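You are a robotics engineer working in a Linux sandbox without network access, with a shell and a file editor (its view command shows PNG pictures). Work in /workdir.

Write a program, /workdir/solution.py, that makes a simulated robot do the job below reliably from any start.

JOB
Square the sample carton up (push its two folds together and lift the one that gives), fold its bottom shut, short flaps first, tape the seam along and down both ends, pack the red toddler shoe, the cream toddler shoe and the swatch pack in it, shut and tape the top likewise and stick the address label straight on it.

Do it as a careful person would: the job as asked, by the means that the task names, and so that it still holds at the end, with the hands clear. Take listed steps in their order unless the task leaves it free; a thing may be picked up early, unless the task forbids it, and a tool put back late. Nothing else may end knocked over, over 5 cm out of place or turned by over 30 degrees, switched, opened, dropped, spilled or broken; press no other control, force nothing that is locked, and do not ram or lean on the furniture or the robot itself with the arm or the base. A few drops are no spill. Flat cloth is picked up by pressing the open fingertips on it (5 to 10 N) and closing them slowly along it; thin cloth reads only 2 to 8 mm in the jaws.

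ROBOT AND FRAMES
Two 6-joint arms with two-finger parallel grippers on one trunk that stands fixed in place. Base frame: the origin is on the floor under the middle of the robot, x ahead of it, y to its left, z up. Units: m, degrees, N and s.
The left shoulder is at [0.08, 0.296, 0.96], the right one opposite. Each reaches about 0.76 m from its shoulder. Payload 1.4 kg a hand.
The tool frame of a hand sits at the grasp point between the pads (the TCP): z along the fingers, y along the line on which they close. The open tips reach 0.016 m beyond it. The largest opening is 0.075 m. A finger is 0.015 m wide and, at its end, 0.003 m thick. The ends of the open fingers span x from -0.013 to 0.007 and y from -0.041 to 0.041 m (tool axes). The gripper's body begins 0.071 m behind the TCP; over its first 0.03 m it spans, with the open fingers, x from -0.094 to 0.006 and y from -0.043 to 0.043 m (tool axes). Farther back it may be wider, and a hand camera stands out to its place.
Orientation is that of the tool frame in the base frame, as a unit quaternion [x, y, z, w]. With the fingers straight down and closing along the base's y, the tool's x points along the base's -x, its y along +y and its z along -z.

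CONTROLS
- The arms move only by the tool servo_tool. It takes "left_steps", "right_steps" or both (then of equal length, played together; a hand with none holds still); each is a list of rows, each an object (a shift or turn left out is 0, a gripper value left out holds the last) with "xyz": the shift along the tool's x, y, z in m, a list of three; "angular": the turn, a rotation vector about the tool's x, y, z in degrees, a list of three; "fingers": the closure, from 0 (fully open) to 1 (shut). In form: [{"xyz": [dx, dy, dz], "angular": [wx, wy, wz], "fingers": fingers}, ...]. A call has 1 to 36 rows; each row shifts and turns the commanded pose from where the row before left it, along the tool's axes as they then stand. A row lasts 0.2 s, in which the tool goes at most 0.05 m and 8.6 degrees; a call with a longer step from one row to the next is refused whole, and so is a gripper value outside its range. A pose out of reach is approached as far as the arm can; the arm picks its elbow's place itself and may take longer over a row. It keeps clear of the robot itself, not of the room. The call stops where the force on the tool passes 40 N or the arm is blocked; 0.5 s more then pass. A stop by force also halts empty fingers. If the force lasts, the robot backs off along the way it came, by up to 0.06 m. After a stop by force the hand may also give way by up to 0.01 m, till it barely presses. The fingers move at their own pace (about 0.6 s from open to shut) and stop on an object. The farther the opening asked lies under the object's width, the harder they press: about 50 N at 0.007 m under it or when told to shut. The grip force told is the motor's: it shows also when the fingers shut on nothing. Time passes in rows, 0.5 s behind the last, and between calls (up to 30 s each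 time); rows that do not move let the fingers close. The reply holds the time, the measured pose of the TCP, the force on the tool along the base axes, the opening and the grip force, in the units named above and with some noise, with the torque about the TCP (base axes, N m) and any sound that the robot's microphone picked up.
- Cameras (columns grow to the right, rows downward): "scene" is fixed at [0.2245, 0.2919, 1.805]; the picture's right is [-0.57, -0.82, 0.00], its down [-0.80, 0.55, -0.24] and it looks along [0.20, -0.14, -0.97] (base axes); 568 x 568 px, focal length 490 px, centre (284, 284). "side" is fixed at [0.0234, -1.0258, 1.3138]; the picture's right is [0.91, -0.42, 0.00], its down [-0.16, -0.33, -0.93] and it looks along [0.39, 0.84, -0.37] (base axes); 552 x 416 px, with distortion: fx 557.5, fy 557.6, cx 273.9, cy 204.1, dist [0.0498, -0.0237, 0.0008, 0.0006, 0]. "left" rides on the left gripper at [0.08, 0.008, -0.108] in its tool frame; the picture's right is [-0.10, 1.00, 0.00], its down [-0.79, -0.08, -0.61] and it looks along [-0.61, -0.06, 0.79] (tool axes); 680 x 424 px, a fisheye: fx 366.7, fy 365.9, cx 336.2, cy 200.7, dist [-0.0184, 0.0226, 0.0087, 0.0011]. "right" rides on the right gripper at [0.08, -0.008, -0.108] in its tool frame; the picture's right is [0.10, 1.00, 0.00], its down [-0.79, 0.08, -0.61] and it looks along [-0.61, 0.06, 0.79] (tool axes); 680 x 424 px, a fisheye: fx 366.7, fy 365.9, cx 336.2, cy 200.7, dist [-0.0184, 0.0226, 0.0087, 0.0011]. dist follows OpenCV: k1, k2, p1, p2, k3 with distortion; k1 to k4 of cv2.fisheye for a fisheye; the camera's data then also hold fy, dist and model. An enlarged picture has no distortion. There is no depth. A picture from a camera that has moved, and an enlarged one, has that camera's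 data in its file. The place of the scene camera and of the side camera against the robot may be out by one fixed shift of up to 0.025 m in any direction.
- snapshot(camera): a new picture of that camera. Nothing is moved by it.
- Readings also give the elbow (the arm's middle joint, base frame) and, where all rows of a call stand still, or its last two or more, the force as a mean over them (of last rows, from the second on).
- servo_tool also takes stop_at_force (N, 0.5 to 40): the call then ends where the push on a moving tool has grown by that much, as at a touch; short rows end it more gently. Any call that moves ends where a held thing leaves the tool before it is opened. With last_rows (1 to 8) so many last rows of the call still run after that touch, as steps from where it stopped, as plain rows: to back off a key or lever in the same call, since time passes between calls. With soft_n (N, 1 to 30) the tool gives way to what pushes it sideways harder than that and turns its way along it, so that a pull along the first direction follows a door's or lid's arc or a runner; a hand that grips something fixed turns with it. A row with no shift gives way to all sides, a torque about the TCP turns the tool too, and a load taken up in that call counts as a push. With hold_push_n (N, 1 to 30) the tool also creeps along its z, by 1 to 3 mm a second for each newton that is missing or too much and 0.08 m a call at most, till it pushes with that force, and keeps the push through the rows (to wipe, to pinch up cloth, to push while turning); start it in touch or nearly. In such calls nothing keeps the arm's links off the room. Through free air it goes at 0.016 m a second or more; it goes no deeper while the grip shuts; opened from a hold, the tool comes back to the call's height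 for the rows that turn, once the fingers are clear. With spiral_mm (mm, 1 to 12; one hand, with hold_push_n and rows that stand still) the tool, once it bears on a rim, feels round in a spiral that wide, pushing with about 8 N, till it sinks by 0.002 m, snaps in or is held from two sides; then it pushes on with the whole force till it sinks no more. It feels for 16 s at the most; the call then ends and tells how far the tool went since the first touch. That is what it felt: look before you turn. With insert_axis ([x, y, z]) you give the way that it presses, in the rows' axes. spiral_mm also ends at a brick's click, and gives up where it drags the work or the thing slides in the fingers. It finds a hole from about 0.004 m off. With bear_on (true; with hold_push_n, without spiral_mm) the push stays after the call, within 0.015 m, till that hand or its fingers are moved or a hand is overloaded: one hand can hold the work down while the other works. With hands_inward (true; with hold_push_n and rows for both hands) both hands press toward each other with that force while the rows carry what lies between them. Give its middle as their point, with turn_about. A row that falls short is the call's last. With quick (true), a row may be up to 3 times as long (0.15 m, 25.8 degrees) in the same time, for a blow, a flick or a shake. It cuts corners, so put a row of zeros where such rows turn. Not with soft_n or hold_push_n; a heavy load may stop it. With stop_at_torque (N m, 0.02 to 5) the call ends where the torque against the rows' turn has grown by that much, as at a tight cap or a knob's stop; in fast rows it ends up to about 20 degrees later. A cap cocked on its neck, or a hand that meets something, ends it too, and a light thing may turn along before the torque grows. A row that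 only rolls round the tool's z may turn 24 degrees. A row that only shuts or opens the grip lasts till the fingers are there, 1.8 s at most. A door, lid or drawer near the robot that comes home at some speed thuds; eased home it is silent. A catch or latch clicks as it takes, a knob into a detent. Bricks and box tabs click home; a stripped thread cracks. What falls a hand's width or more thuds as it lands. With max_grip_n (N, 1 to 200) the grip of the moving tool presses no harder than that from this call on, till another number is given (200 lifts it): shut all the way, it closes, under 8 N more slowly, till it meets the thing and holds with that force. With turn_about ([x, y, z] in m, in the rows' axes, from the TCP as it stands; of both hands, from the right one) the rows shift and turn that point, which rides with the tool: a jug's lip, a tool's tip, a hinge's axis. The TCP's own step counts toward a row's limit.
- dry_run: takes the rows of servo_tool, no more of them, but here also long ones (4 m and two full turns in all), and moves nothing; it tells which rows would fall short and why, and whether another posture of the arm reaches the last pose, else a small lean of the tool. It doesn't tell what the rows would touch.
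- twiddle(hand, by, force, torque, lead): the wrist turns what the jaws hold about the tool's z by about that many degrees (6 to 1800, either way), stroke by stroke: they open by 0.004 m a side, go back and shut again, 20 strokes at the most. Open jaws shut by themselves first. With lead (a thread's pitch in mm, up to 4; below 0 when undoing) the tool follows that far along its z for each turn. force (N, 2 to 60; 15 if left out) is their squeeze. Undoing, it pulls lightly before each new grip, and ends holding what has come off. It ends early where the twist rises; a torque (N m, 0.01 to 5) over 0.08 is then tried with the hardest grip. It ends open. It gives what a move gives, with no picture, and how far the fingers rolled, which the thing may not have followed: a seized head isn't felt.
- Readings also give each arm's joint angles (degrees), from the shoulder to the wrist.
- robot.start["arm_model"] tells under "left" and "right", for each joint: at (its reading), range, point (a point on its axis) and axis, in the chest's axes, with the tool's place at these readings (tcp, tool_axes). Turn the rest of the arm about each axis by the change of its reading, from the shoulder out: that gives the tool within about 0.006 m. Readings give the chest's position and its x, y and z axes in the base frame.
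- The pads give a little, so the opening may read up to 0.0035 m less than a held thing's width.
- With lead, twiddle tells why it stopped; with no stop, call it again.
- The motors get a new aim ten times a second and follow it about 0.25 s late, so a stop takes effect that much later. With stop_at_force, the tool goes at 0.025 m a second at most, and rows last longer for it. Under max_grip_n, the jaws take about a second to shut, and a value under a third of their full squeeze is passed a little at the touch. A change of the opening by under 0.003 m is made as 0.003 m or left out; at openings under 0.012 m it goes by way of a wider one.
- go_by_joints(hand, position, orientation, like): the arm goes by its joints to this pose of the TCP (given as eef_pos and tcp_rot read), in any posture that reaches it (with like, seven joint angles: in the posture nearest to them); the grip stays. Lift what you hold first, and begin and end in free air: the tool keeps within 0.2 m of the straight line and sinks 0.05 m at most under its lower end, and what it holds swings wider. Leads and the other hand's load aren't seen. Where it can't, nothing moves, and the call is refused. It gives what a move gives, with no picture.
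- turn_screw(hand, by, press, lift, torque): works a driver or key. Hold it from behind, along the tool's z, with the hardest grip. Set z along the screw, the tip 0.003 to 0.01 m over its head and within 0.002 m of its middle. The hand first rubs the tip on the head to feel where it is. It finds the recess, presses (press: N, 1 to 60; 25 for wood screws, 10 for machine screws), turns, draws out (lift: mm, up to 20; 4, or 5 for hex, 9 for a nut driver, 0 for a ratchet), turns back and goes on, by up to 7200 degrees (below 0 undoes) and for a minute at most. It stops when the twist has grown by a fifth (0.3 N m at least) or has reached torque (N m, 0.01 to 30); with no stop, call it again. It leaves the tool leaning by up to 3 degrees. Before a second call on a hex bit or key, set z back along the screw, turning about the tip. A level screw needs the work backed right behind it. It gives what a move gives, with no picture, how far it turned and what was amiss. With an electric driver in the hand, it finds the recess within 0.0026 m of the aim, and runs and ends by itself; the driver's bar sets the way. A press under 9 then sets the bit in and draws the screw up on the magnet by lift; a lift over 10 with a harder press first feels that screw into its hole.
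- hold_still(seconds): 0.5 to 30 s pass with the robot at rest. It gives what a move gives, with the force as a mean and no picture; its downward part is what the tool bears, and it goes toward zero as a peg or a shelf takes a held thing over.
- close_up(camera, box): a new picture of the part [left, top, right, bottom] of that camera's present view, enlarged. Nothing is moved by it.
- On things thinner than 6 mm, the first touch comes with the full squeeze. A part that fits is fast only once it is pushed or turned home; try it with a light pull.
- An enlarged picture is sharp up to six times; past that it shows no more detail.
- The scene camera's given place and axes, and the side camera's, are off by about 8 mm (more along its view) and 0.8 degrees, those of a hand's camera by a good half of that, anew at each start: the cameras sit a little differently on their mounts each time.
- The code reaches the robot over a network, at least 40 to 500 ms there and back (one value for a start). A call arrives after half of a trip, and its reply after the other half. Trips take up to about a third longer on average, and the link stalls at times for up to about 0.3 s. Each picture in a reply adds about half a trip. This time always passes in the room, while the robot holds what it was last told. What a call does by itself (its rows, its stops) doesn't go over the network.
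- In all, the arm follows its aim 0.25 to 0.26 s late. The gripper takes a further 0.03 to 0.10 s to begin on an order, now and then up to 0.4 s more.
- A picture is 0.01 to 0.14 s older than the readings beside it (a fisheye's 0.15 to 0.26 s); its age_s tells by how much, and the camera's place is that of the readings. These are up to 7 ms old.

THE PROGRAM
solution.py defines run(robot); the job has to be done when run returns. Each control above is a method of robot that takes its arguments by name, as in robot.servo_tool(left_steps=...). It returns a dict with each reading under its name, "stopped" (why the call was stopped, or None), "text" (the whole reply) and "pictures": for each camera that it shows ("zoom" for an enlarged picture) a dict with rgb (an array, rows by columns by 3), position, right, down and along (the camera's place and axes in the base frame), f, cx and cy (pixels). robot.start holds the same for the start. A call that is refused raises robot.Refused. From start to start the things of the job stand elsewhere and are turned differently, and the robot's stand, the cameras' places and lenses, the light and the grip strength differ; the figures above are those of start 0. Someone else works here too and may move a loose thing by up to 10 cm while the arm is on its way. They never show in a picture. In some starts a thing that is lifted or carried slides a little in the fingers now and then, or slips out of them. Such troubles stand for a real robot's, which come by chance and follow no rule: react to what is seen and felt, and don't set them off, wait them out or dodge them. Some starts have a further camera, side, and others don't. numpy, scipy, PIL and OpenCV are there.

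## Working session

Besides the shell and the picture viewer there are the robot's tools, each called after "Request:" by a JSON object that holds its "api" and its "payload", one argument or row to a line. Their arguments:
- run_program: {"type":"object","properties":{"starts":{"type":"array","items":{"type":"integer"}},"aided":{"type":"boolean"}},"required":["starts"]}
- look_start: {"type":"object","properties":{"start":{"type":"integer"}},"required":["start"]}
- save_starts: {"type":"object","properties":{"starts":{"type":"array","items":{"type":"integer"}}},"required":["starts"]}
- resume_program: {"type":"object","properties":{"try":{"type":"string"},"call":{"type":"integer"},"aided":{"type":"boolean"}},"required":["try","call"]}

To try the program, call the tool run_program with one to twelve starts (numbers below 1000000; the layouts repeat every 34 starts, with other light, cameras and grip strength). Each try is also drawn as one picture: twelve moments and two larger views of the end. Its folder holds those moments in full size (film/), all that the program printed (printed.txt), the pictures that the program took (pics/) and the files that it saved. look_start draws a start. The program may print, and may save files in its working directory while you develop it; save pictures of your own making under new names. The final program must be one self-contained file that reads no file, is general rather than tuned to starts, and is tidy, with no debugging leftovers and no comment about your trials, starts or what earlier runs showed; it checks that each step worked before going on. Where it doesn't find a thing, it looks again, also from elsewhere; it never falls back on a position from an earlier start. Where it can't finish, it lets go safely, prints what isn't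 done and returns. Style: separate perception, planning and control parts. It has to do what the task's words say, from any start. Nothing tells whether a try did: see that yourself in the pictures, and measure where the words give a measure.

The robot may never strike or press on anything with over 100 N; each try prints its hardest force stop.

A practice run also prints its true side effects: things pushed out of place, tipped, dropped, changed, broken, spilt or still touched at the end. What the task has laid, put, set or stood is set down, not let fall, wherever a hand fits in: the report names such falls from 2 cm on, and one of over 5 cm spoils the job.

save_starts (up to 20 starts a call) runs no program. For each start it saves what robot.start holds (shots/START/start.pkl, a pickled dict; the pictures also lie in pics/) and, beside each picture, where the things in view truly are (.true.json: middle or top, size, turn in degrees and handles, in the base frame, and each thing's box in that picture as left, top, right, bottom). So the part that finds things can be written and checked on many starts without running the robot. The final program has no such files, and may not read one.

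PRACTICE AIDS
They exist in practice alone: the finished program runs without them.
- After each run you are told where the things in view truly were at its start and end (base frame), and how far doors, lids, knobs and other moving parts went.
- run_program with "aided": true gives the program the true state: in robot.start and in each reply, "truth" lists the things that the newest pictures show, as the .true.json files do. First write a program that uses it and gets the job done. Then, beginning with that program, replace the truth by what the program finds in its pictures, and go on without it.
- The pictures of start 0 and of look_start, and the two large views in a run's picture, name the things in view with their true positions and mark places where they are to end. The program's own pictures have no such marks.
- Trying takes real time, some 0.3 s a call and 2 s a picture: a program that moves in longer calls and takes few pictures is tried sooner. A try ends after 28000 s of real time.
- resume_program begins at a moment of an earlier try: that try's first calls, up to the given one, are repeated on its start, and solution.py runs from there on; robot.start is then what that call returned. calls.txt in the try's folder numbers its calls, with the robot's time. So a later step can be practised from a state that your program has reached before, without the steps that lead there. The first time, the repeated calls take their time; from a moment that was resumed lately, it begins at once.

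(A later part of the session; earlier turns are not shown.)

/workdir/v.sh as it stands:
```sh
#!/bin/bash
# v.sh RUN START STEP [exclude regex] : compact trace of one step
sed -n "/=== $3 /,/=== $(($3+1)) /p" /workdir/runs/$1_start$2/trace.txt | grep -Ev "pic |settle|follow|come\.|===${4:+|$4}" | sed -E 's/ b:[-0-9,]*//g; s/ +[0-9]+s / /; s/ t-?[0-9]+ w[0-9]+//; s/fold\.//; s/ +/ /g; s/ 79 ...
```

```bash
cd /workdir && grep -n "def carried" -A6 src/*.py; grep -n "def zoom" -A16 src/b_perception.py; sed -n '/^class Placed/,/^@data/p' src/a_geometry.py; sed -n '/^def find_label_over_carton/,/^def is_back/p' src/b_perception.py;  sed -n '/^def plan_label/,$p' src/c_planning.py; for s in 117 121 122; do W=140 ./v.sh 068 $s 15 | grep -E "SEE|grip|TOUCH|PIN|GO|DAB" | sed 's/ c\[.*\] h[-0-9]* / /; s/ t:[-0-9,]*//; s/.address label., //'; done
```

```text
src/a_geometry.py:188:    def carried(self, old, new):
src/a_geometry.py-189-        """The same aim at work that has gone from one place to another."""
src/a_geometry.py-190-        turned = yaw(new.heading - old.heading)
src/a_geometry.py-191-        return replace(self, point=at_height(new.centre + turned @ (self.point - old.centre), self.point[2]),
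src/a_geometry.py-192-                       axes=turned @ self.axes, push=turned @ self.push)
src/a_geometry.py-193-
src/a_geometry.py-194-    def toward(self, goal, share):
520:    def zoom(self, centre, radius, balls):
521-        view = self._righted(self.scene)
522-        middle, half = view.project(centre), radius / view.pixel_size(centre)
523-        size = np.array(view.rgb.shape[1::-1])
524-        box = np.r_[np.clip(middle - half, 0, size - 20), np.clip(middle + half, 20, size)].round().astype(int)
525-        return Look(self._righted(View(self.robot.close_up(camera='scene', box=box.tolist())['pictures']['zoom'])), self.white, balls)
526-
527-    def as_read(self, hand):
528-        """A hand camera's look, from where the readings put it."""
529-        view = View(self.robot.snapshot(camera=hand)['pictures'][hand])
530-        return Look(view, table_white(view))
531-
532-    def hand_view(self, hand, pose, read_pose):
533-        (tcp, axes), (read_tcp, read_axes), (slide, twist) = pose, read_pose, self.mount_error[hand]
534-        view = View(self.robot.snapshot(camera=hand)['pictures'][hand])
535-        return view.placed(tcp + axes @ (read_axes.T @ (view.origin - read_tcp) + slide), axes @ twist @ read_axes.T @ view.axes)
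536-
class Placed:
    """Something that stands on the table; `along` is its long side."""
    centre: np.ndarray
    heading: float

    @property
    def axes(self):
        return yaw(self.heading)

    @property
    def along(self):
        return self.axes[:, 0]

    @property
    def across(self):
        return self.axes[:, 1]

    def spot(self, along, across, z):
        return at_height(self.centre + self.along * along + self.across * across, z)

    def moved(self, dx, dy, turned=0):
        return replace(self, centre=self.centre + (dx, dy, 0), heading=self.heading + turned)

    def block(self, along, across, low, high):
        """The box that spans these ranges in the thing's own axes, with heights over the table."""
        return Box(self.spot(sum(along) / 2, sum(across) / 2, TABLE + (low + high) / 2), self.axes,
                   ((along[1] - along[0]) / 2, (across[1] - across[0]) / 2, (high - low) / 2))


class FlatCarton(Placed):
    """The carton before it is squared up; `along` runs from the fold that stays down to the one that gives."""
    HALF = (LENGTH + WIDTH) / 2

    def boxes(self):
        panels = []
        for size, along, height, slope, deep in ((LENGTH, -WIDTH, 0.002, 0, 0.137), (WIDTH, LENGTH, 0.005, 2, 0.133),
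                                                 (WIDTH, -LENGTH, 0.009, 2, 0.133), (LENGTH, WIDTH, 0.012, 0, 0.137)):
            centre, axes = self.spot(along / 2, 0, TABLE + height), self.axes @ turn(LEFTWARD, -slope)
            panels += [Box(centre, axes, (size / 2, deep - FLAP, BOARD / 2)), Box(centre, axes, (size / 2 - 0.003, deep, BOARD / 2))]
        return panels


@dataclass(frozen=True)
def find_label_over_carton(look, expected):
    white = (look.red + look.yellow < 0.18) & (look.bright > 0.5) & look.clean(look.brown, gaps=0.05)
    mask = look.clean(look.clean(white, gaps=0.004), 0.004)
    x, agreement = look.fit(mask, lambda x: nudged(expected, x).sheet(), 3)
    return nudged(expected, x) if agreement > 0.55 else None


def is_background(views):
def plan_label(carton, bench, bite, movable=False):
    """The right hand pinches `bite` of the label's free end and lays it along the near flap; the left one pins and presses it."""
    label = bench.things['label']

    def build(carton, flip, skew, dip, last_dip, along, pitch, lean):
        laid = Label(carton.spot(along, -0.04, carton.top + 0.002), carton.heading)

        def pinch(label, dip, back, up, opening=0.0, force=0):
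            c, s = cos_sin(dip)
            way = yaw(skew) @ -label.along
            point = label.spot(label.HALF[0] - bite + 0.006 * abs(cos_sin(skew)[1]), 0.026 * cos_sin(skew)[1], label.centre[2] + up) - way * back
            return Aim(point, tool_axes(way * c - UP * s, y=UP * flip), opening, -UP * force, PINCH)

        def press(along, up, force=0, opening=0.0):
            axes = hand_axes(carton, 'left', 0 if opening else pitch, lean, 90)
            return Aim(laid.spot(along, 0, laid.centre[2] + up), axes, opening, -UP * force, OUTER_CORNER)

        phases = {'reach': {'right': [pinch(label, dip, 0.028, 0.05, 0.03), pinch(label, dip, 0.03, 0, 0.03)]},
                  'grasp': {'right': [pinch(label, dip, 0, 0, 0.03)]},
                  'lift': {'right': [pinch(label, dip, 0, up).shifted(label.along * out)
                                     for up, out in ((0.015, 0.01), (0.04, 0.025), (0.11, 0.02))]},
                  'over': {'right': [pinch(laid, dip, 0, 0.1)]},
                  'lay': {'right': [pinch(laid, dip, 0, 0.08), pinch(laid, dip, 0, 0.045),
                                    pinch(laid, last_dip, 0, 0.025), pinch(laid, last_dip, 0, 0.008)]},
                  'touch': {'right': [pinch(laid, last_dip, 0, 0.003, force=2)]},
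                  'near': {'left': [press(-0.01, 0.06), press(-0.005, 0.025)]},
                  'pin': {'left': [press(-0.005, 0), press(-0.005, 0, 6)]},
                  'go': {'right': [pinch(laid, last_dip, back, up, 0.011) for back, up in ((0, 0.008), (0.035, 0.008), (0.09, 0.05))]},
                  'dab': {'left': [press(-0.005, 0), press(-0.005, 0.015)]
                          + [press(along, up, force, 0.04) for along in (-0.022, -0.045, 0, 0.022, 0.045)
                             for up, force in ((0.015, 0), (0, 0), (0, 8), (0, 8), (0, 0), (0.015, 0))]}}
        work = replace(carton, upper=SHUT).boxes() + label.boxes()[1:]
        return Stroke(phases, work, 6, result=laid)

    return cheapest(tune(partial(build, flip=flip), carton, bench, movable, ['label'], skew=skews, dip=(8, 15, 42, 2), last_dip=(20, 30, 42),
                         along=(-0.01, 0, 0.045), pitch=(0, 10, 30), lean=(15, 35, 45))
                    for flip, skews in ((1, (-90, 0, 40)), (1, (-100, -70, -30)), (-1, (-40, 60, 100))))
 SEE label [435 -394] 152.5 err [1 2] 0.5 
531 grip right 0.000 -> 0.0003 (True, 'in tool', '[-7 21 53]', 'at', '[440 -402 827]', -123.0, 1)
 SEE label over [-6 -35 z7 t0 [401 -97] -129.7 err [-3 -1] -0.7 
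540 stick_label.GO r[-10 0 -5] H[-6 20 60] y-33 t0 
 SEE label over [-7 -27 z7 t0 [409 -100] -123.8 err [-3 -1] -0.8 
542 stick_label.GO r[-7 0 -6] H[-8 20 61] y-30 t2 
543 stick_label.TOUCH.GO r[-7 1 -8]f2 H[-7 21 61] y-30 t2 
549 stick_label.PIN.GO l[5 1 -2]f6 H[-7 20 60] y-30 t2 
550 grip right 0.011 -> 0.0106 (True, 'in tool', '[-9 22 59]', 'at', '[396 -100 848]', -31.0, 0)
551 stick_label.GO r[8 1 11] 
553 stick_label.GO.DAB l[0 -1 0] 
 SEE carton 0.2s [435 -109] -114.0 
 SEE label over [9 -39 z-1 t0 [394 -100] -120.5 err [-2 1] 0.5 
 SEE label [390 -407] -156.8 err [-4 -2] -0.8 
549 grip right 0.000 -> 0.0006 (True, 'in tool', '[1 24 58]', 'at', '[397 -404 826]', -66.0, 1)
 SEE label over [-10 -28 z10 t4 [397 -99] -125.6 err [-2 -3] 1.4 
559 stick_label.GO r[-6 -1 -8] H[-5 22 58] y-34 t2 
 SEE label over [-5 -40 z9 t2 [384 -96] -123.8 err [-2 -3] 0.2 
561 stick_label.TOUCH.GO r[-4 -2 -10]f2 H[-8 22 58] y-34 t1 
567 stick_label.PIN.GO l[1 -2 -1]f6 H[-8 23 58] y-34 t0 
568 grip right 0.011 -> 0.0107 (True, 'in tool', '[-8 25 57]', 'at', '[384 -94 850]', -34.0, 0)
569 stick_label.GO r[11 3 11] 
571 stick_label.GO.DAB l[3 1 -1] 
 SEE carton 0.1s [413 -112] -117.2 
 SEE label over [-1 -35 z-1 t0 [381 -97] -124.9 err [-2 -2] -0.9 
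 SEE label [352 -421] 154.8 err [9 2] -0.2 
484 handle.GO l[1 1 2] r[-2 -1 -7] 
 SEE carton 0.2s [483 -104] -67.0 err [9 0] -0.0 
494 grip right 0.000 -> 0.0002 (True, 'in tool', '[25 7 56]', 'at', '[343 -423 818]', -115.0, 0)
 SEE label over [-3 -50 z9 t0 [445 -124] -63.5 err [10 -3] -0.5 
503 stick_label.GO r[1 0 -2] H[35 17 46] y23 t0 
 SEE label over [-7 -48 z9 t0 [445 -118] -66.7 err [9 -2] 0.3 
505 stick_label.TOUCH.GO r[-1 -1 -5]f2 H[35 19 45] y23 t0 
509 stick_label.PIN.GO l[3 -1 1]f6 H[35 18 45] y22 t0 
510 grip right 0.011 -> 0.0109 (True, 'in tool', '[36 18 43]', 'at', '[437 -116 852]', 22.0, 0)
511 stick_label.GO r[-1 0 1] 
513 stick_label.GO.DAB l[-2 0 -4] 
 SEE carton 0.2s [486 -100] -71.5 
 SEE label over [1 -52 z-1 t0 [446 -116] -68.4 err [9 1] -0.4 
```

```bash
cd /workdir && grep -n -v "servo_tool" runs/067_start121/calls.txt | awk '{printf "%s:%s ", $1, substr($4,1,1)}' | sed 's/[0-9]*:\([0-9]*:\)/\1/g' | cut -c1-900; echo; ls runs/067_start121/pics/*.png | sed 's/.*\///; s/_.*//' | tr '\n' ' ' | cut -c1-500; echo; ls runs/067_start122/pics/*.png | tail -7 | sed 's/.*\///' | tr '\n' ' '; grep -B8 "arm was blocked" runs/068_start121/trace.txt | cut -c1-150; W=150 ./v.sh 068 121 8 "handle|carton" | head -30
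```

```text
2:s 6:s 7:s 11:s 12:s 16:s 17:s 21:s 22:s 26:s 27:s 29:c 30:s 31:c 32:c 43:c 58:h 61:c 75:c 83:c 85:c 90:h 93:c 99:h 102:c 104:c 105:c 107:c 117:h 143:c 144:c 153:c 161:c 169:c 171:c 183:h 207:c 208:c 217:c 226:c 228:c 237:c 247:h 262:c 264:c 272:c 280:c 289:c 291:c 299:c 307:h 309:s 313:s 323:c 325:c 327:c 334:h 336:s 338:s 348:c 350:c 358:c 362:h 365:c 374:c 385:h 388:c 390:c 391:c 393:c 402:c 410:h 437:c 438:c 447:c 456:c 465:c 467:c 475:h 501:c 502:c 504:c 514:h 519:c 523:c 525:c 539:c 541:c 543:c 544:c 545:c 546:c 547:c 548:c 549:c 550:c 551:c 553:c 554:c 555:c 556:c 557:c 558:c 559:c 560:c 561:c 565:s 569:s 573:s 577:s 581:s 585:s 589:s 591:s 594:s 598:s 601:c 603:c 605:c 606:c 607:c 608:c 609:c 610:c 611:c 612:c 613:c 615:c 616:c 617:c 618:c 619:c 620:c 621:c 622:c 623:c 627:s 631:s 635:s 639:s 643:s 647:s 651:s 655:s 659:s 663:s 666:c 668:c 670:c 671:c 672:c 673:c 674:c 675:c 676

000 000 000 000 002 007 008 013 014 019 020 025 026 031 032 035 036 037 038 053 078 096 106 109 119 130 132 133 136 176 177 187 196 205 207 247 248 257 267 269 279 305 308 316 325 334 336 345 355 360 370 372 374 384 386 396 398 407 414 424 439 441 442 444 454 490 491 500 510 519 521 557 558 560 575 579 581 596 598 600 601 602 603 604 605 606 607 608 610 611 612 613 614 615 616 617 618 622 626 630 634 639 643 647 649 652 656 659 661 663 664 665 666 667 668 669 670 671 673 674 675 676 677 678 679 

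548_zoom.png 563_zoom.png 567_zoom.png 569_zoom.png 582_zoom.png 584_zoom.png 586_zoom.png  33   61s follow.travel.come       l[0 3 0] r[2 -2 3] c[445 -43 747] h-115 t0 w2 b:0,0,-,- t:0,0,-,0  
 34   64s come.square              l[0 -2 1] r[3 1 3] c[445 -43 747] h-115 t0 w2 b:0,0,-,- t:0,0,0,-  
 35   65s settle.come.square       r[-6 -2 -2] c[445 -43 747] h-115 t0 w2 b:0,0,-,- t:0,0,0,0  
 36   66s settle.come.square       r[8 3 3] c[445 -43 747] h-115 t0 w2 b:0,0,-,- t:0,0,0,-  
 37   68s square                   l[3 -3 -3]f2 r[5 2 -2]f2 c[445 -43 747] h-115 t0 w2 b:0,0,-,- t:0,0,0,-  
 38   70s square                   l[3 5 -3]f6 r[5 2 -2]f6 c[440 -52 747] h-116 t0 w2 b:0,0,-,- t:0,0,0,0  
 39   72s square                   l[2 1 -1]f10 r[-7 -1 -4]f10 c[444 -54 758] h-115 t0 w2 b:0,0,-,- t:0,0,0,0  
 40   75s square                   l[0 0 0] r[0 0 0] c[446 -54 762] h-114 t0 w7 b:0,0,-,- t:0,0,0,0  
!! Trying again: stopped in row 7 (right hand): the arm was blocked; the commanded pose is now the measured one.
 SEE swatch pack [584 442] 50.1 err [4 -4] -0.9 
 PLAN strain 0.04
243 grasp.GRASP l[2 4 -24] t:-,0,-,- 
!! Trying again: the fingers do not get round the swatch pack.
244 draw_back.let_go l[3 0 31] r[1 0 -1] 
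 SEE swatch pack [578 441] 50.1 err [4 -4] -1.9 
 PLAN strain 0.04
254 grasp.GRASP l[-6 -5 -21] 
!! Trying again: the fingers do not get round the swatch pack.
255 draw_back.let_go l[-1 -4 -2] r[-1 -3 -1] 
 SEE swatch pack [578 441] 50.1 err [4 -4] -1.9 
 PLAN strain 0.04
265 grasp.GRASP l[-6 -3 -15] 
!! Trying again: the fingers do not get round the swatch pack.
266 draw_back.let_go l[-2 0 -5] r[-1 0 0] 
 SEE swatch pack [580 441] 49.7 err [4 -4] -0.3 
 PLAN strain 0.04
276 grasp.GRASP l[-3 -3 -14] 
!! Trying again: the fingers do not get round the swatch pack.
277 draw_back.let_go l[0 0 -1] r[0 0 0] 
 SEE swatch pack [581 441] 49.6 err [4 -3] -0.4 
 PLAN strain 0.04
287 grasp.GRASP l[-4 -4 -14] 
!! Trying again: the fingers do not get round the swatch pack.
288 draw_back.let_go l[-2 -3 -3] r[-1 -2 -3] 
 SEE swatch pack [582 441] 49.6 err [4 -3] -0.4 
 PLAN strain 0.04
296 grasp.GRASP l[-3 -4 -5] 
299 grip left 0.000 -> 0.0453 ('swatch pack', True, 'in tool', '[0 -7 10]', 'at', '[586 437 752]', 49.0, 0)
301 lift.pack.LIFT l[1 -1 -1] H[-3 -13 11] y51 t1 
```

```bash
cd /workdir && wc src/*.py && cat mk.sh && cat src/e_job.py
```

```text
   400   2063  15803 src/a_geometry.py
   547   3400  29810 src/b_perception.py
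   819   5930  48228 src/c_planning.py
   207   1233  10903 src/d_control.py
   768   3288  34722 src/e_job.py
  2741  15914 139466 total
#!/bin/bash
cd /workdir; (cat src/[a-e]_*.py; echo "RES='$RES'.split(); STOP=${STOP:-99}; HELP=${HELP:-1}; SHOTS=${SHOTS:-1}; RETRY=${RETRY:-0}"; cat dev/h.py $EXTRA) > solution.py && python3 -m py_compile solution.py
[ -n "$RES" ] || python3 -u dev/smoke.py

# ======================================================================================================
# JOB
# ======================================================================================================

FINDERS = {'gun': find_gun, 'label': find_label_on_feeder, 'red shoe': find_red_shoe, 'cream shoe': find_cream_shoe,
           'swatch pack': find_swatch}
SIGHTS = ((25, 30, 0), (0, 12, 0), (-5, 5, 45), (25, 10, 90), (5, 30, 90))
TRIES = 6
FLAP_BEGUN, FLAP_DOWN = 28, 40
GUN_DROOP, ROLLER_DRIFT = 5, -0.007


class GivenUp(Trouble):
    """A step has failed in all of its tries."""


def retried(step):
    """A step that is begun anew after a mishap."""
    def tries(job, *arguments):
        for mishaps in itertools.count():
            job.mishaps = mishaps
            try:
                return step(job, *arguments)
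            except GivenUp:
                raise
            except Trouble as trouble:
                if mishaps == TRIES - 1:
                    raise GivenUp(trouble) from trouble
                print(f'Trying again: {trouble}.')
            job.let_go()
            if job.carton:
                job.see_carton(job.carton, *job.hoped)

    return tries


def feasible(stroke, limit=2):
    if stroke.strain > limit:
        raise Trouble('the arms have no room for it')
    return stroke


class Missed(Trouble):
    """The fingers have shut on something of the wrong width."""


@dataclass
class Held:
    """A thing in a hand, with the phases that take it from its place and balls round it."""
    name: str
    hand: str
    phases: dict
    balls: np.ndarray


@dataclass
class Trim:
    """What the roller's way is shifted by after it has left a part bare: across the seam, at its end, and up the wall."""
    aside: float = 0.0
    farther: float = 0.0
    higher: float = 0.0


class Job:
    def __init__(self, robot):
        self.arms, self.eyes = Arms(robot), Eyes(robot)
        self.bench = Bench((0, 1), {})
        self.carton = self.station = self.held = self.gun_home = None
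        self.hoped, self.mishaps = [], 0
        self.flaps_free = self.strip_laid = self.gun_taken = False
        self.trim, self.strayed, self.heelward = Trim(), 0.0, 0.0
        self.label_bite = 0.011

    def steps(self):
        return [('find the things', self.survey),
                ('square the carton up', self.square),
                ('stand it bottom up', self.stand_up),
                ('fold the short bottom flaps', partial(self.fold_short_flaps, 152)),
                ('fold the long bottom flaps', self.fold_long_flaps),
                ('tape the bottom', self.tape),
                ('lay the carton down', partial(self.tip, True)),
                ('stand it on its bottom', partial(self.tip, False)),
                ('pack the swatch pack', partial(self.pack, 'swatch pack', (0.081, 0))),
                ('turn the free end to the right', self.turn_round),
                ('pack the red shoe', partial(self.pack, 'red shoe', (0.041, 0.034))),
                ('pack the cream shoe', partial(self.pack, 'cream shoe', (0.041, -0.031))),
                ('fold the short top flaps', partial(self.fold_short_flaps, 110)),
                ('fold the long top flaps', self.fold_long_flaps),
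                ('tape the top', self.tape),
                ('stick the label on', self.label)]

    # --- Getting about ---

    def load(self, hand):
        return self.held.balls if self.held and self.held.hand == hand else NO_BALLS

    def balls(self, *hands):
        arms = self.arms
        return np.vstack([arm_balls(hand, arms.true_joints(hand), arms.opening(hand), self.load(hand)) for hand in hands or SIDE])

    def travel(self, goals):
        """Takes hands to their goals round all that stands in the way: together if they can, else one by one."""
        arms = self.arms
        carried = [self.held.name] if self.held and self.held.name != 'label' else []
        boxes = self.bench.boxes(*carried) + (self.carton.boxes() if self.carton else [UNSEEN_THINGS])

        def route(hand, other):
            goal = goals[hand]
            return find_route(hand, arms.true_joints(hand), inverse(hand, goal.tcp, goal.axes)[0].clip(JOINT_LOW, JOINT_HIGH),
                              max(goal.opening, arms.opening(hand)), self.load(hand), boxes, other)

        def swept(hand, way):
            return arm_balls(hand, way, FULL_OPENING, self.load(hand))

        def aims(hand, way):
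            """The fingers stay as they are until they are well away."""
            early = replace(goals[hand], opening=arms.aim[hand].opening)
            return [aim_of(hand, joints, early if index < len(way) / 2 else goals[hand]) for index, joints in enumerate(way)] + [goals[hand]]

        def follow(ways):
            every = 3 if max(np.abs(np.diff(way, axis=0)).max() for way in ways.values()) < 2.5 else 1
            arms.move({hand: aims(hand, way[every:-1:every]) for hand, way in ways.items()}, step=0.025 if self.held else 0.04, swing=8)

        if len(goals) == 2:
            ways = {hand: route(hand, NO_BALLS)[0] for hand in goals}
            first, second = (swept(*item) for item in ways.items())
            gaps = gap_between(first, second)
            out_of_step = np.r_[gap_between(first[3:], second[:-3]), gap_between(first[:-3], second[3:])]
            if min(*gaps, *out_of_step) > min(0.03, gaps[0] - 0.003, gaps[-1] - 0.003):
                return follow(ways)
        for hand in sorted(goals, key=lambda hand: -SIDE[hand] * (goals[hand].tcp - arms.pose(hand)[0])[1]):
            follow({hand: route(hand, self.balls(of_hand(hand, 'right', 'left')))[0]})

    def stand_aside(self, *hands, swing=55):
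        self.travel({hand: aside(hand, swing) for hand in hands or SIDE})

    def come(self, paths):
        self.travel({hand: path[0] for hand, path in paths.items()})
        if any(path[1:] for path in paths.values()):
            self.arms.move({hand: path[1:] or path for hand, path in paths.items()}, step=0.018)
        self.arms.settle(*paths)
        if any(np.linalg.norm(self.arms.lag(hand)) > 0.025 for hand in paths):
            raise Blocked('a hand does not get to its place')

    def ready(self, plan):
        """The stroke of a plan; the carton is first shifted if the arms have too little room for it where it stands."""
        stroke = plan(self.carton, self.bench)
        for _ in range(2):
            better = stroke if stroke.sound else best_place(plan, self.carton, self.bench)
            if better.strain > stroke.strain - 0.15:
                break
            self.shift(better.place)
            stroke = plan(self.carton, self.bench)
        return feasible(stroke)

    def draw_back(self):
        """Both hands stop pushing and leave the work the way their fingers came."""
        def way_out(hand):
            aim, empty = self.arms.where(hand), not self.held or self.held.hand != hand
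            if empty:
                aim = replace(aim, weight=0.0, opening=min(self.arms.opening(hand) + 0.008, FULL_OPENING))
            if isinstance(self.carton, Carton) and self.carton.upper == OPEN and self.carton.hollow().distance(aim.tcp) < -0.015:
                return [aim, aim.shifted(UP * (self.carton.rim + FLAP + 0.05 - aim.tcp[2]))]
            way = [aim.shifted(UP * up - aim.axes[:, 2] * back * empty) for up, back in ((0.004, 0.05), (0.04, 0.06))]
            return [aim] + [clear for clear in way if inverse(hand, clear.tcp, clear.axes)[1] > 0]

        with suppress(Blocked):
            self.arms.work({hand: way_out(hand) for hand in SIDE})

    def let_go(self):
        """Frees the hands after a mishap; what they still hold goes back to its place."""
        for _ in range(3):
            if self.held and not self.holds(self.held.name, self.held.hand):
                self.held = None
            self.draw_back()
            with suppress(Blocked):
                if self.held:
                    self.put_back()
                return self.stand_aside()
        raise Trouble('the hands do not get free')

    # --- Looking ---

    def look(self, centre, radius):
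        return self.eyes.zoom(centre, radius, self.balls())

    def hand_view(self, hand):
        return self.eyes.hand_view(hand, self.arms.pose(hand), self.arms.read_pose(hand))

    def see_carton(self, *states):
        """Finds the carton in one of these states, the first being the one expected."""
        self.carton = states[0]
        for swing, radius, least in ((None, 0.25, 0.86), (45, 0.28, 0.8), (85, 0.42, 0.62)):
            if swing:
                self.stand_aside(swing=swing)
            look = self.look(at_height(self.carton.centre, TABLE + 0.08), radius + 0.04 * isinstance(self.carton, FlatCarton))
            found = find_carton(look, *states, least=least)
            if found:
                fallen = isinstance(found, Carton) and found.lying and found.shear < -82
                self.carton, self.hoped = found.flattened() if fallen else found, []
                return
        raise Trouble('the carton is not as it should be')

    def long_flap_angles(self):
        for swing in (None, 60, 95):
            if swing:
                self.stand_aside(swing=swing)
            look = self.look(self.carton.middle, 0.25)
            angles = [flap_angle(look, self.carton, way * self.carton.across) for way in (-1, 1)]
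            if None not in angles:
                return angles
        raise Trouble('the flaps are not to be seen')

    def search(self, known):
        """Looks for a thing: where it was, then all over the table with the arms out of the way, then from the hands."""
        if known:
            yield self.look(known.centre, 0.2)
        for swing in (95, 60):
            self.stand_aside(swing=swing)
            if known:
                yield self.look(known.centre, 0.25)
            yield from (self.look(np.array([x, y, TABLE]), 0.3) for y in (0.42, 0.15, -0.12, -0.4) for x in (0.44, 0.68))
        spots = [np.array([x, y, TABLE]) for y in (0.42, 0.17, -0.4) for x in (0.33, 0.46, 0.6)]
        for spot in [known.centre] + spots if known else spots:
            stroke = plan_peek(spot, self.bench, self.carton.boxes())
            if stroke.strain < 1:
                (hand,) = stroke.phases['come']
                self.come(stroke.phases['come'])
                yield self.eyes.from_above(self.hand_view(hand))

    def see_thing(self, name, looks=()):
        for look in itertools.chain(looks, self.search(self.bench.things.get(name))):
            found = FINDERS[name](look)
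            if found:
                self.bench.things[name] = found
                return found
        raise Trouble(f'the {name} is nowhere to be seen')

    @retried
    def calibrate(self):
        arms, eyes = self.arms, self.eyes
        for swing in (70, 100):
            self.stand_aside(swing=swing)
            flat = find_flat_carton(eyes.overview(self.balls())) or find_flat_carton(self.look(np.array([0.45, -0.1, TABLE]), 0.4))
            if flat:
                break
        else:
            raise Trouble('the carton is nowhere to be seen')
        hand_looks = {hand: [] for hand in SIDE}
        for angles in SIGHTS:
            stroke = plan_sight(flat, self.bench, *angles)
            with suppress(Blocked):
                if stroke.strain < 1.5:
                    self.come(stroke.phases['come'])
                    for hand in SIDE:
                        hand_looks[hand].append((eyes.as_read(hand), arms.joints(hand)))
        if len(hand_looks['left']) < 3:
            raise Trouble('the hands do not get a sight of the carton')
        self.stand_aside(swing=95)
        scene_look = self.look(flat.centre, 0.29)
        still = find_carton(scene_look, flat)
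        if not still or np.linalg.norm(still.centre - flat.centre) > 0.012:
            raise Trouble('the carton has moved')
        calibration = Calibration(still, scene_look, hand_looks)
        if calibration.solve() < 0.55:
            raise Trouble('the cameras disagree about the carton')
        arms.correct(calibration.arm_error)
        eyes.scene_error, eyes.mount_error = calibration.scene_error, calibration.mount_error
        self.carton = calibration.flat

    def survey(self):
        self.calibrate()
        self.bench.edge = find_table_edge(self.eyes.overview(self.balls()))
        looks = [self.look(np.array([0.46, y, TABLE]), 0.28) for y in (0.32, -0.38)]
        for name in FINDERS:
            self.see_thing(name, looks)
        self.gun_home = self.bench.things['gun']

    # --- Taking things ---

    def holds(self, name, hand):
        least, most = self.bench.things[name].GRIPPED
        return least < self.arms.opening(hand) < most

    def grasp(self, name, phases, widest=FULL_OPENING):
        arms, (hand,) = self.arms, phases['grasp']
        self.come(phases['reach'])
        arms.move(phases['grasp'], step=0.01)
        if np.linalg.norm(arms.lag(hand)) > 0.014:
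            raise Trouble(f'the fingers do not get round the {name}')
        arms.settle(hand)
        self.pinch(name, phases, widest)

    def pinch(self, name, phases, widest=FULL_OPENING):
        arms, (hand,) = self.arms, phases['grasp']
        arms.grip(hand, 0, self.bench.things[name].SQUEEZE)
        arms.wait(0.5)
        if not self.holds(name, hand) or arms.opening(hand) > widest:
            self.release(phases)
            raise Missed(f'the fingers missed the {name}')

    def lift(self, held, paths, step=0.012):
        self.held = held
        self.arms.work(paths, step)
        if not self.holds(held.name, held.hand):
            raise Trouble(f'the {held.name} slipped out')

    def open_hand(self, hand, opening):
        self.arms.relieve(hand)
        self.arms.grip(hand, opening)
        self.held = None

    def release(self, phases):
        """Opens the fingers and takes the hand back the way that it came for a thing."""
        (hand,) = phases['grasp']
        way = (phases['reach'][hand] + phases['grasp'][hand])[::-1]
        self.open_hand(hand, way[0].opening)
        self.arms.move({hand: way[1:]}, step=0.02)

    def put_back(self):
        hand, phases = self.held.hand, self.held.phases
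        self.come({hand: phases['lift'][hand][::-1]})
        self.arms.work({hand: [replace(phases['grasp'][hand][-1], opening=0)]}, 0.006)
        self.release(phases)

    # --- Moving the carton ---

    def handle(self, stroke):
        """Plays a stroke that needs no feeling, and looks at what came of it."""
< truncated lines 341-450 >
...ise Trouble('the fingertips missed the folds')
            work(phases['lift'], 0.005)
            lifted = closing()
            if lifted < -0.04:
                raise Trouble('the fingertips lost the folds')
            work(phases['press'])
            work(phases['raise'])
            for effort in (1, 1.4, 1.9):
                work({hand: path[-1:] for hand, path in phases['raise'].items()}, effort=effort)
                if -0.045 < closing() < lifted + 0.0055 - 0.009 * (effort - 1):
                    break
            else:
                work({hand: [replace(path[-1], push=path[-1].push * share) for share in (1, 0)] for hand, path in phases['close'].items()})
                raise Trouble('the fold did not give')
            work(phases['open'], effort=effort)
            work(phases['regrip'])
        else:
            self.come({hand: [path[-1].shifted(UP * up) for up in (0.1, 0.003)] for hand, path in phases['regrip'].items()})
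        for name in ('erect', 'bear', 'yield', 'overbend'):
            work(phases[name], 0.02 if name == 'yield' else 0.012)
        arms.wait(14)
        work(phases['ease'])
        arms.move(phases['go'])
        self.see_carton(*self.hoped, self.carton)
        if isinstance(self.carton, FlatCarton) or abs(self.carton.shear) > 15:
            raise Trouble('the carton is not square')

    def push_flaps(self, name, paths):
        (self.come if name.startswith('come') else self.arms.work)(paths)
        if any(np.linalg.norm(self.arms.lag(hand)) > (0.015 if name in ('come', 'hold') else 0.028) for hand in paths):
            raise Trouble('a flap does not go down')

    def hope_for_flaps(self, short, near, far):
        """After a mishap, either long flap may or may not have been folded."""
        outcomes = itertools.product(*({old, new} for old, new in zip(self.carton.upper[1:], (near, far))))
        self.hoped = [replace(self.carton, upper=(short, *long)) for long in outcomes]

    def fold(self, stroke):
        """Folds flaps and keeps them down for a while, so that they spring back less."""
        arms = self.arms
        *work, (_, ease), (_, go) = stroke.phases.items()
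        self.hope_for_flaps(*stroke.result.upper)
        for phase in work:
            self.push_flaps(*phase)
        arms.wait(14)
        arms.work(ease)
        arms.move(go, step=0.02)
        self.see_carton(stroke.result)

    @retried
    def fold_short_flaps(self, bend):
        """Both at once; after a mishap, one at a time."""
        backings = SIDE if self.mishaps else [None]
        if self.carton.upper == self.carton.lower == OPEN:
            self.handle(plan_bend(self.carton, self.bench))
        for backing in backings:
            self.fold(self.ready(partial(plan_short_flaps, bend=bend, backing=backing)))

    def straddle(self):
        """Folds one long flap after the other. The first draws the carton along, so it is looked at again in between."""
        stroke = self.ready(plan_straddle)
        phases = stroke.phases
        self.hope_for_flaps(*SPRUNG)
        for name in ('come', 'hold', 'work', 'leave'):
            self.push_flaps(name, phases.pop(name))
        drawn = replace(self.carton.moved(*-0.014 * self.carton.across[:2]), upper=(90, 0, 57))
        self.stand_aside('right', swing=30)
        self.carton = find_carton(self.look(drawn.middle, 0.25), drawn, least=0.8, most_hidden=0.45) or drawn
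        for name in set(phases) - {'yield'}:
            phases[name] = {hand: [aim.carried(stroke.place, self.carton) for aim in path] for hand, path in phases[name].items()}
        self.fold(Stroke(phases, result=replace(self.carton, upper=SPRUNG)))

    @retried
    def fold_long_flaps(self):
        """Till both stay so far down that a hand from above will shut them."""
        short, *long = self.carton.upper
        if self.mishaps or any(long):
            long = self.long_flap_angles()
            self.see_carton(replace(self.carton, upper=(short, *long)))
        if min(long) > FLAP_DOWN:
            return
        if max(long) > FLAP_BEGUN:
            self.fold(self.ready(plan_second_flap))
        elif short < 85 or self.mishaps:
            self.straddle()
        else:
            self.fold(self.ready(plan_long_flaps))
        if min(self.long_flap_angles()) <= FLAP_DOWN:
            raise Trouble('a long flap stands up again')

    # --- Taping ---

    def tape(self):
        """Two strips that overlap in the middle of the seam, each running down one end."""
        self.flaps_free = True
        self.tape_left_half()
        self.tidy_gun()
        self.turn_round()
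        self.tape_left_half()
        self.tidy_gun()

    def tidy_gun(self):
        """Fetches a gun that has slipped on its way back. If that fails, the work can go on until the gun is needed again."""
        try:
            if self.gun_taken:
                self.gun_at_hand()
        except GivenUp as trouble:
            print(f'The tape gun is not back in its place: {trouble}.')
            self.let_go()

    @retried
    def gun_at_hand(self):
        """Finds the gun. Where someone else has put it is its new home; one that has fallen is first brought back."""
        for _ in range(6):
            self.stand_aside('left', swing=95 if self.gun_taken else 55)
            gun = self.see_thing('gun')
            if not gun.cant and not self.gun_taken or gun.is_like(self.gun_home):
                break
            for name, known in self.bench.things.items():
                self.bench.things[name] = FINDERS[name](self.look(known.centre, 0.25)) or known
            stroke = self.ready(partial(plan_fetch_gun, home=self.gun_home))
            if stroke.result.is_like(gun):
                break
            self.fetch_gun(stroke)
        else:
            raise Trouble('the gun does not lie right')
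        self.gun_taken = False
        if np.linalg.norm((gun.centre - self.gun_home.centre)[:2]) > 0.028:
            self.gun_home = gun

    def fetch_gun(self, stroke):
        """The fingers go down as far as they can, for the gun may have fallen on something."""
        arms, phases = self.arms, stroke.phases
        self.come(phases['reach'])
        arms.work(phases['grasp'], 0.008)
        arms.relieve('left')
        self.gun_taken = True
        self.pinch('gun', phases)
        self.lift(Held('gun', 'left', phases, stroke.load), phases['lift'])
        self.travel({'left': phases['over']['left'][0]})
        arms.work(phases['lay'], 0.008)
        opened, *away = phases['go']['left']
        self.open_hand('left', opened.opening)
        self.bench.things['gun'] = stroke.result
        arms.work({'left': away})

    @retried
    def tape_left_half(self):
        trim = self.trim
        if not self.strip_laid:
            if self.mishaps and self.flaps_free and any(self.long_flap_angles()):
                self.fold_long_flaps()
            self.gun_at_hand()
            self.use_gun()
        laid, self.strip_laid = self.strip_laid, False
        end, *seam = taped(self.look(self.carton.middle, 0.2), self.carton, self.carton.top)[:6]
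        if not end or not all(seam):
            trim.farther = min(trim.farther + 0.005 * (not end), 0.015)
            if not all(seam) or trim.farther > 0.007:
                trim.aside = np.clip(trim.aside + 0.007 * np.sign(ROLLER_DRIFT - self.strayed), -0.012, 0.012)
            raise Trouble('the tape does not cover the seam')
        self.carton = replace(self.carton, upper=SHUT, shear=0.0)
        if not laid:
            raise Trouble('the tape does not run down the end')

    def use_gun(self):
        """The right hand holds the flaps shut while the left takes the gun, lays a strip and puts the gun back."""
        arms = self.arms
        stroke = self.ready(plan_tape)
        phases, (tilt, make_phases) = stroke.phases, stroke.result
        self.come(phases['come'])
        arms.work(phases['hold'], 0.006)
        if arms.lag('right')[2] < -0.014:
            raise Trouble('the flaps do not shut')
        self.hoped, self.carton = [self.carton], replace(self.carton, upper=SHUT, shear=0.0)
        self.grasp('gun', phases, widest=0.028)
        self.bench.things['gun'], self.gun_taken = self.gun_home, True
        self.lift(Held('gun', 'left', gun_phases(self.gun_home, tilt), stroke.load), phases['lift'])
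        droop, trim = 0, self.trim
        for _ in range(0 if self.strip_laid else 3):
            rips = self.lay_strip(make_phases(tilt + droop))
            if rips is None:
                trim.higher -= 0.009
            elif rips < 2:
                droop = GUN_DROOP - droop
            elif rips == 2:
                trim.higher += 0.006
            else:
                self.strip_laid = True
                break
        self.put_back()
        self.gun_taken = False
        arms.work(phases['release'], 0.008)
        self.see_carton(self.carton, *self.hoped)

    def lay_strip(self, phases):
        """Runs the roller along the seam and down the end.

        Tells how often tape was heard to unroll on the way down, or None if the roller met the end too high and ran back over it.
        """
        arms, trim, across = self.arms, self.trim, self.carton.across
        lead = rise = astray = 0.0

        def roll(paths, most_lag=0.035):
            nonlocal lead, astray
            arms.work({**paths, 'left': [aim.shifted(across * (trim.aside + lead) + UP * rise) for aim in paths['left']]}, 0.006, 3)
            astray = lead - arms.lag('left') @ across
            lead = np.clip(lead - 0.6 * astray, -0.012, 0.012)
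            if np.linalg.norm(arms.lag('left')) > most_lag:
                raise Trouble('the roller has left the carton')
            return arms.heard

        self.come(phases['over'])
        end = {'left': [aim.shifted(-self.carton.along * trim.farther) for aim in phases['end']['left']]}
        self.flaps_free &= sum(roll(paths).count('rip') for paths in (phases['press'], phases['seam'], end)) < 2
        self.strayed, rise = astray, trim.higher - arms.lag('left')[2].clip(-0.012, 0.012)
        roll(phases['round'])
        heard = roll(phases['lean'], math.inf)
        overrun, sunk = np.linalg.norm(arms.lag('left')) > 0.03, arms.lag('left')[2]
        if overrun:
            arms.work({'left': [arms.where('left')]})
            roll(phases['round'])
        else:
            back_up = [phases['lean']['left'][-1].shifted(UP * min(sunk + 0.003, 0.012))] if sunk > 0.001 else []
            heard += ''.join(roll({'left': [aim]}) for aim in back_up + phases['leg']['left'])
        arms.work(phases['ease'])
        arms.work(phases['cut'], 0.015)
        arms.move(phases['go'], step=0.02)
        return None if overrun else heard[heard.find('rip'):].split('snap')[0].count('rip')

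    # --- Packing and labelling ---

    @retried
    def pack(self, name, spot):
        arms, is_shoe = self.arms, 'shoe' in name
        self.stand_aside(swing=95)
        if self.carton.hollow().distance(self.see_thing(name).centre) < 0:
            del self.bench.things[name]
            return
        stroke = self.ready(partial(plan_pack, name=name, spot=spot, heelward=self.heelward * is_shoe))
        phases = stroke.phases
        self.stand_aside('right', swing=95)

        def near_end():
            (tcp, axes), hold = arms.pose('left'), stroke.result
            length, _, height = self.bench.things[name].SIZE
            return self.hand_view('left'), tcp + axes @ (hold.middle + hold.axes @ (0.022 - length / 2, 0, -height / 2))

        try:
            self.grasp(name, phases)
        except Missed:
            self.heelward = min(self.heelward + 0.006, 0.012)
            raise
        self.lift(Held(name, 'left', phases, stroke.load), phases['lift'])
        lifted = near_end() if is_shoe else None
        self.come(phases['over'])
        if lifted and is_background([lifted, near_end()]):
            raise Trouble(f'the {name} is held too near its end')
        for aim in phases['lower']['left']:
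            arms.move({'left': [aim]}, step=0.012)
            if arms.lag('left')[2] < -0.015 and arms.point('left')[2] > TABLE + 0.065:
                raise Trouble(f'the {name} does not go in')
        arms.work(phases['set'], 0.004)
        if not self.holds(name, 'left'):
            raise Trouble(f'the {name} slipped out')
        arms.grip('left', phases['go']['left'][0].opening)
        self.held, self.heelward = None, 0.0
        del self.bench.things[name]
        arms.work(phases['go'], 0.015)
        self.see_carton(self.carton)

    @retried
    def stick_label(self):
        arms = self.arms
        self.stand_aside(swing=95)
        self.see_thing('label')
        stroke = self.ready(partial(plan_label, bite=self.label_bite))
        phases = stroke.phases
        self.stand_aside('left')
        try:
            self.grasp('label', phases)
        except Missed:
            self.label_bite -= 0.006
            raise
        self.lift(Held('label', 'right', phases, np.array([[0, 0, 0.06, 0.05]])), phases['lift'], 0.006)
        self.come(phases['over'])
        laid, self.held.balls = stroke.result, NO_BALLS
        if find_label_on_feeder(self.look(self.bench.things['label'].centre, 0.22)):
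            self.held, self.label_bite = None, self.label_bite + 0.005
            raise Trouble('the fingers missed the label')
        arms.move(phases['lay'], step=0.008)
        arms.settle('right')
        for _ in range(2):
            seen = find_label_over_carton(self.look(laid.centre, 0.15), laid)
            if not seen or abs(seen.heading - laid.heading) < 1.5:
                break
            for name in ('lay', 'touch', 'go'):
                phases[name] = {'right': [aim.carried(seen, laid) for aim in phases[name]['right']]}
            arms.move({'right': phases['lay']['right'][-1:]}, step=0.004)
        arms.work(phases['touch'])
        self.come(phases['near'])
        arms.work(phases['pin'], 0.006)
        arms.grip('right', 0.011)
        self.held = None
        arms.work(phases['go'], 0.006)
        arms.work(phases['dab'])
        self.stand_aside()
        return laid

    def label(self):
        laid = self.stick_label()
        self.see_carton(self.carton)
        seen = find_label_over_carton(self.look(laid.centre, 0.17), laid)
        if not seen or abs(wrap(seen.heading - self.carton.heading, 180)) > 8:
            raise Trouble('the label does not sit straight on the carton')


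def run(robot):
    job = Job(robot)
    steps = job.steps()
    for done, (_, step) in enumerate(steps):
        try:
            step()
        except (Trouble, robot.Refused) as trouble:
            with suppress(Trouble, robot.Refused):
                job.let_go()
            print(f'Stopped: {trouble}. Not done: {", ".join(name for name, _ in steps[done:])}.')
            return
    print('The carton is packed, taped and labelled.')
```

```bash
cd /workdir && sed -n 338,452p src/e_job.py
```

```text
    def drag(self, stroke):
        """Slides the flat carton; the hands lead by as much as its friction holds them back."""
        arms, lead = self.arms, {hand: ZERO for hand in SIDE}
        self.come(stroke.phases['come'])
        arms.work(stroke.phases['press'], 0.006)
        for aims in zip(*stroke.phases['pull'].values()):
            arms.work({hand: [aim.shifted(lead[hand])] for hand, aim in zip(SIDE, aims)})
            lead = {hand: at_height(lead[hand] + 0.7 * (aim.point - arms.point(hand)), 0).clip(-0.045, 0.045) for hand, aim in zip(SIDE, aims)}
        arms.work({hand: [arms.where(hand), arms.where(hand).shifted(UP * 0.08)] for hand in SIDE})
        self.carton = stroke.result
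        self.stand_aside()
        self.see_carton(self.carton)

    @retried
    def shift(self, goal):
        """Brings the carton as close to the goal as the hands can."""
        def distance(carton):
            return math.hypot((goal.heading - carton.heading) / 7, np.linalg.norm((goal.centre - carton.centre)[:2]) / 0.016)

        flat = isinstance(goal, FlatCarton)
        for _ in range(7):
            if distance(self.carton) < 1:
                return
            stroke = (plan_drag if flat else plan_shift)(self.carton, self.bench, goal)
            if distance(stroke.result) > distance(self.carton) - 0.5:
                return
            (self.drag if flat else self.handle)(stroke)

    def turn_round(self):
        heading = self.carton.heading + 180
        for liked in (self.carton.centre, self.station.centre, self.station.centre - AHEAD * 0.04):
            self.shift(replace(self.carton, centre=turning_spot(liked, self.bench), heading=heading))
            if abs(self.carton.heading - heading) < 60:
                self.carton = self.carton.moved(0, 0, -180)
                return
        raise Trouble('the carton does not turn round')

    @retried
    def stand_up(self):
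        arms = self.arms
        beside_gun = np.array([0.4, self.bench.things['gun'].centre[1] - 0.25, TABLE])
        self.station = plan_tape(Carton(beside_gun, -85, SHUT), self.bench, movable=True).place
        if isinstance(self.carton, FlatCarton) or self.carton.lying:
            self.square()
            stroke = feasible(plan_stand(self.carton, self.bench, self.station), 3)
            phases, (hand,) = stroke.phases, stroke.phases['come']
            self.stand_aside(of_hand(hand, 'right', 'left'))
            self.hoped = [stroke.result, replace(self.carton, shear=-40)]
            self.come(phases['come'])
            if arms.lag(hand)[2] < -0.008:
                raise Trouble('a finger rests on the flap')
            arms.move(phases['grasp'], step=0.01)
            arms.settle(hand)
            arms.work(phases['hook'], 0.008)
            arms.grip(hand, 0, 25)
            if arms.opening(hand) < 0.0015:
                arms.move({hand: (phases['come'][hand] + phases['grasp'][hand])[::-1]})
                raise Trouble('the fingers missed the flap')
            arms.work(phases['swing'])
            arms.grip(hand, 0.03)
            arms.work(phases['set'], 0.006)
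            arms.move(phases['go'], step=0.015)
            self.see_carton(*self.hoped, self.carton)
        if isinstance(self.carton, FlatCarton) or self.carton.lying:
            raise Trouble('the carton did not stand up')

    @retried
    def tip(self, lying):
        if self.carton.lying != lying:
            self.handle(self.ready(partial(plan_tip, goal=self.station)))
        if self.carton.lying != lying:
            raise Trouble('the carton did not turn over')

    # --- Folding ---

    @retried
    def square(self):
        arms = self.arms
        flat = isinstance(self.carton, FlatCarton)
        if not flat and abs(self.carton.shear) < 15:
            return
        stroke = self.ready(plan_square) if flat else feasible(plan_square(self.carton.flattened(), self.bench), 3)
        phases, along = stroke.phases, self.carton.along
        felt = {hand: ZERO for hand in SIDE}
        self.hoped = [stroke.result] + [replace(stroke.result, shear=shear) for shear in (-45, -65)]

        def work(paths, step=0.012, effort=1):
            arms.work({hand: [aim.shifted(felt[hand], push=aim.push * effort) for aim in path] for hand, path in paths.items()}, step)

        def closing():
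            """How much the hands still lack of their way toward each other."""
            return (arms.lag('left') - arms.lag('right')) @ along

        if flat:
            self.come(phases['come'])
            work(phases['touch'], 0.005)
            if any(arms.lag(hand)[2] < -0.015 for hand in SIDE):
                raise Trouble('a fingertip does not get down beside its fold')
            work(phases['close'], 0.005)
            felt = {hand: -along * (arms.lag(hand) @ along) - UP * arms.lag(hand)[2].clip(-0.005, 0.005) for hand in SIDE}
            if abs((felt['left'] - felt['right']) @ along) > 0.022:
                raise Trouble('the fingertips missed the folds')
            work(phases['lift'], 0.005)
            lifted = closing()
            if lifted < -0.04:
                raise Trouble('the fingertips lost the folds')
            work(phases['press'])
            work(phases['raise'])
            for effort in (1, 1.4, 1.9):
                work({hand: path[-1:] for hand, path in phases['raise'].items()}, effort=effort)
                if -0.045 < closing() < lifted + 0.0055 - 0.009 * (effort - 1):
                    break
            else:
                work({hand: [replace(path[-1], push=path[-1].push * share) for share in (1, 0)] for hand, path in phases['close'].items()})
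```

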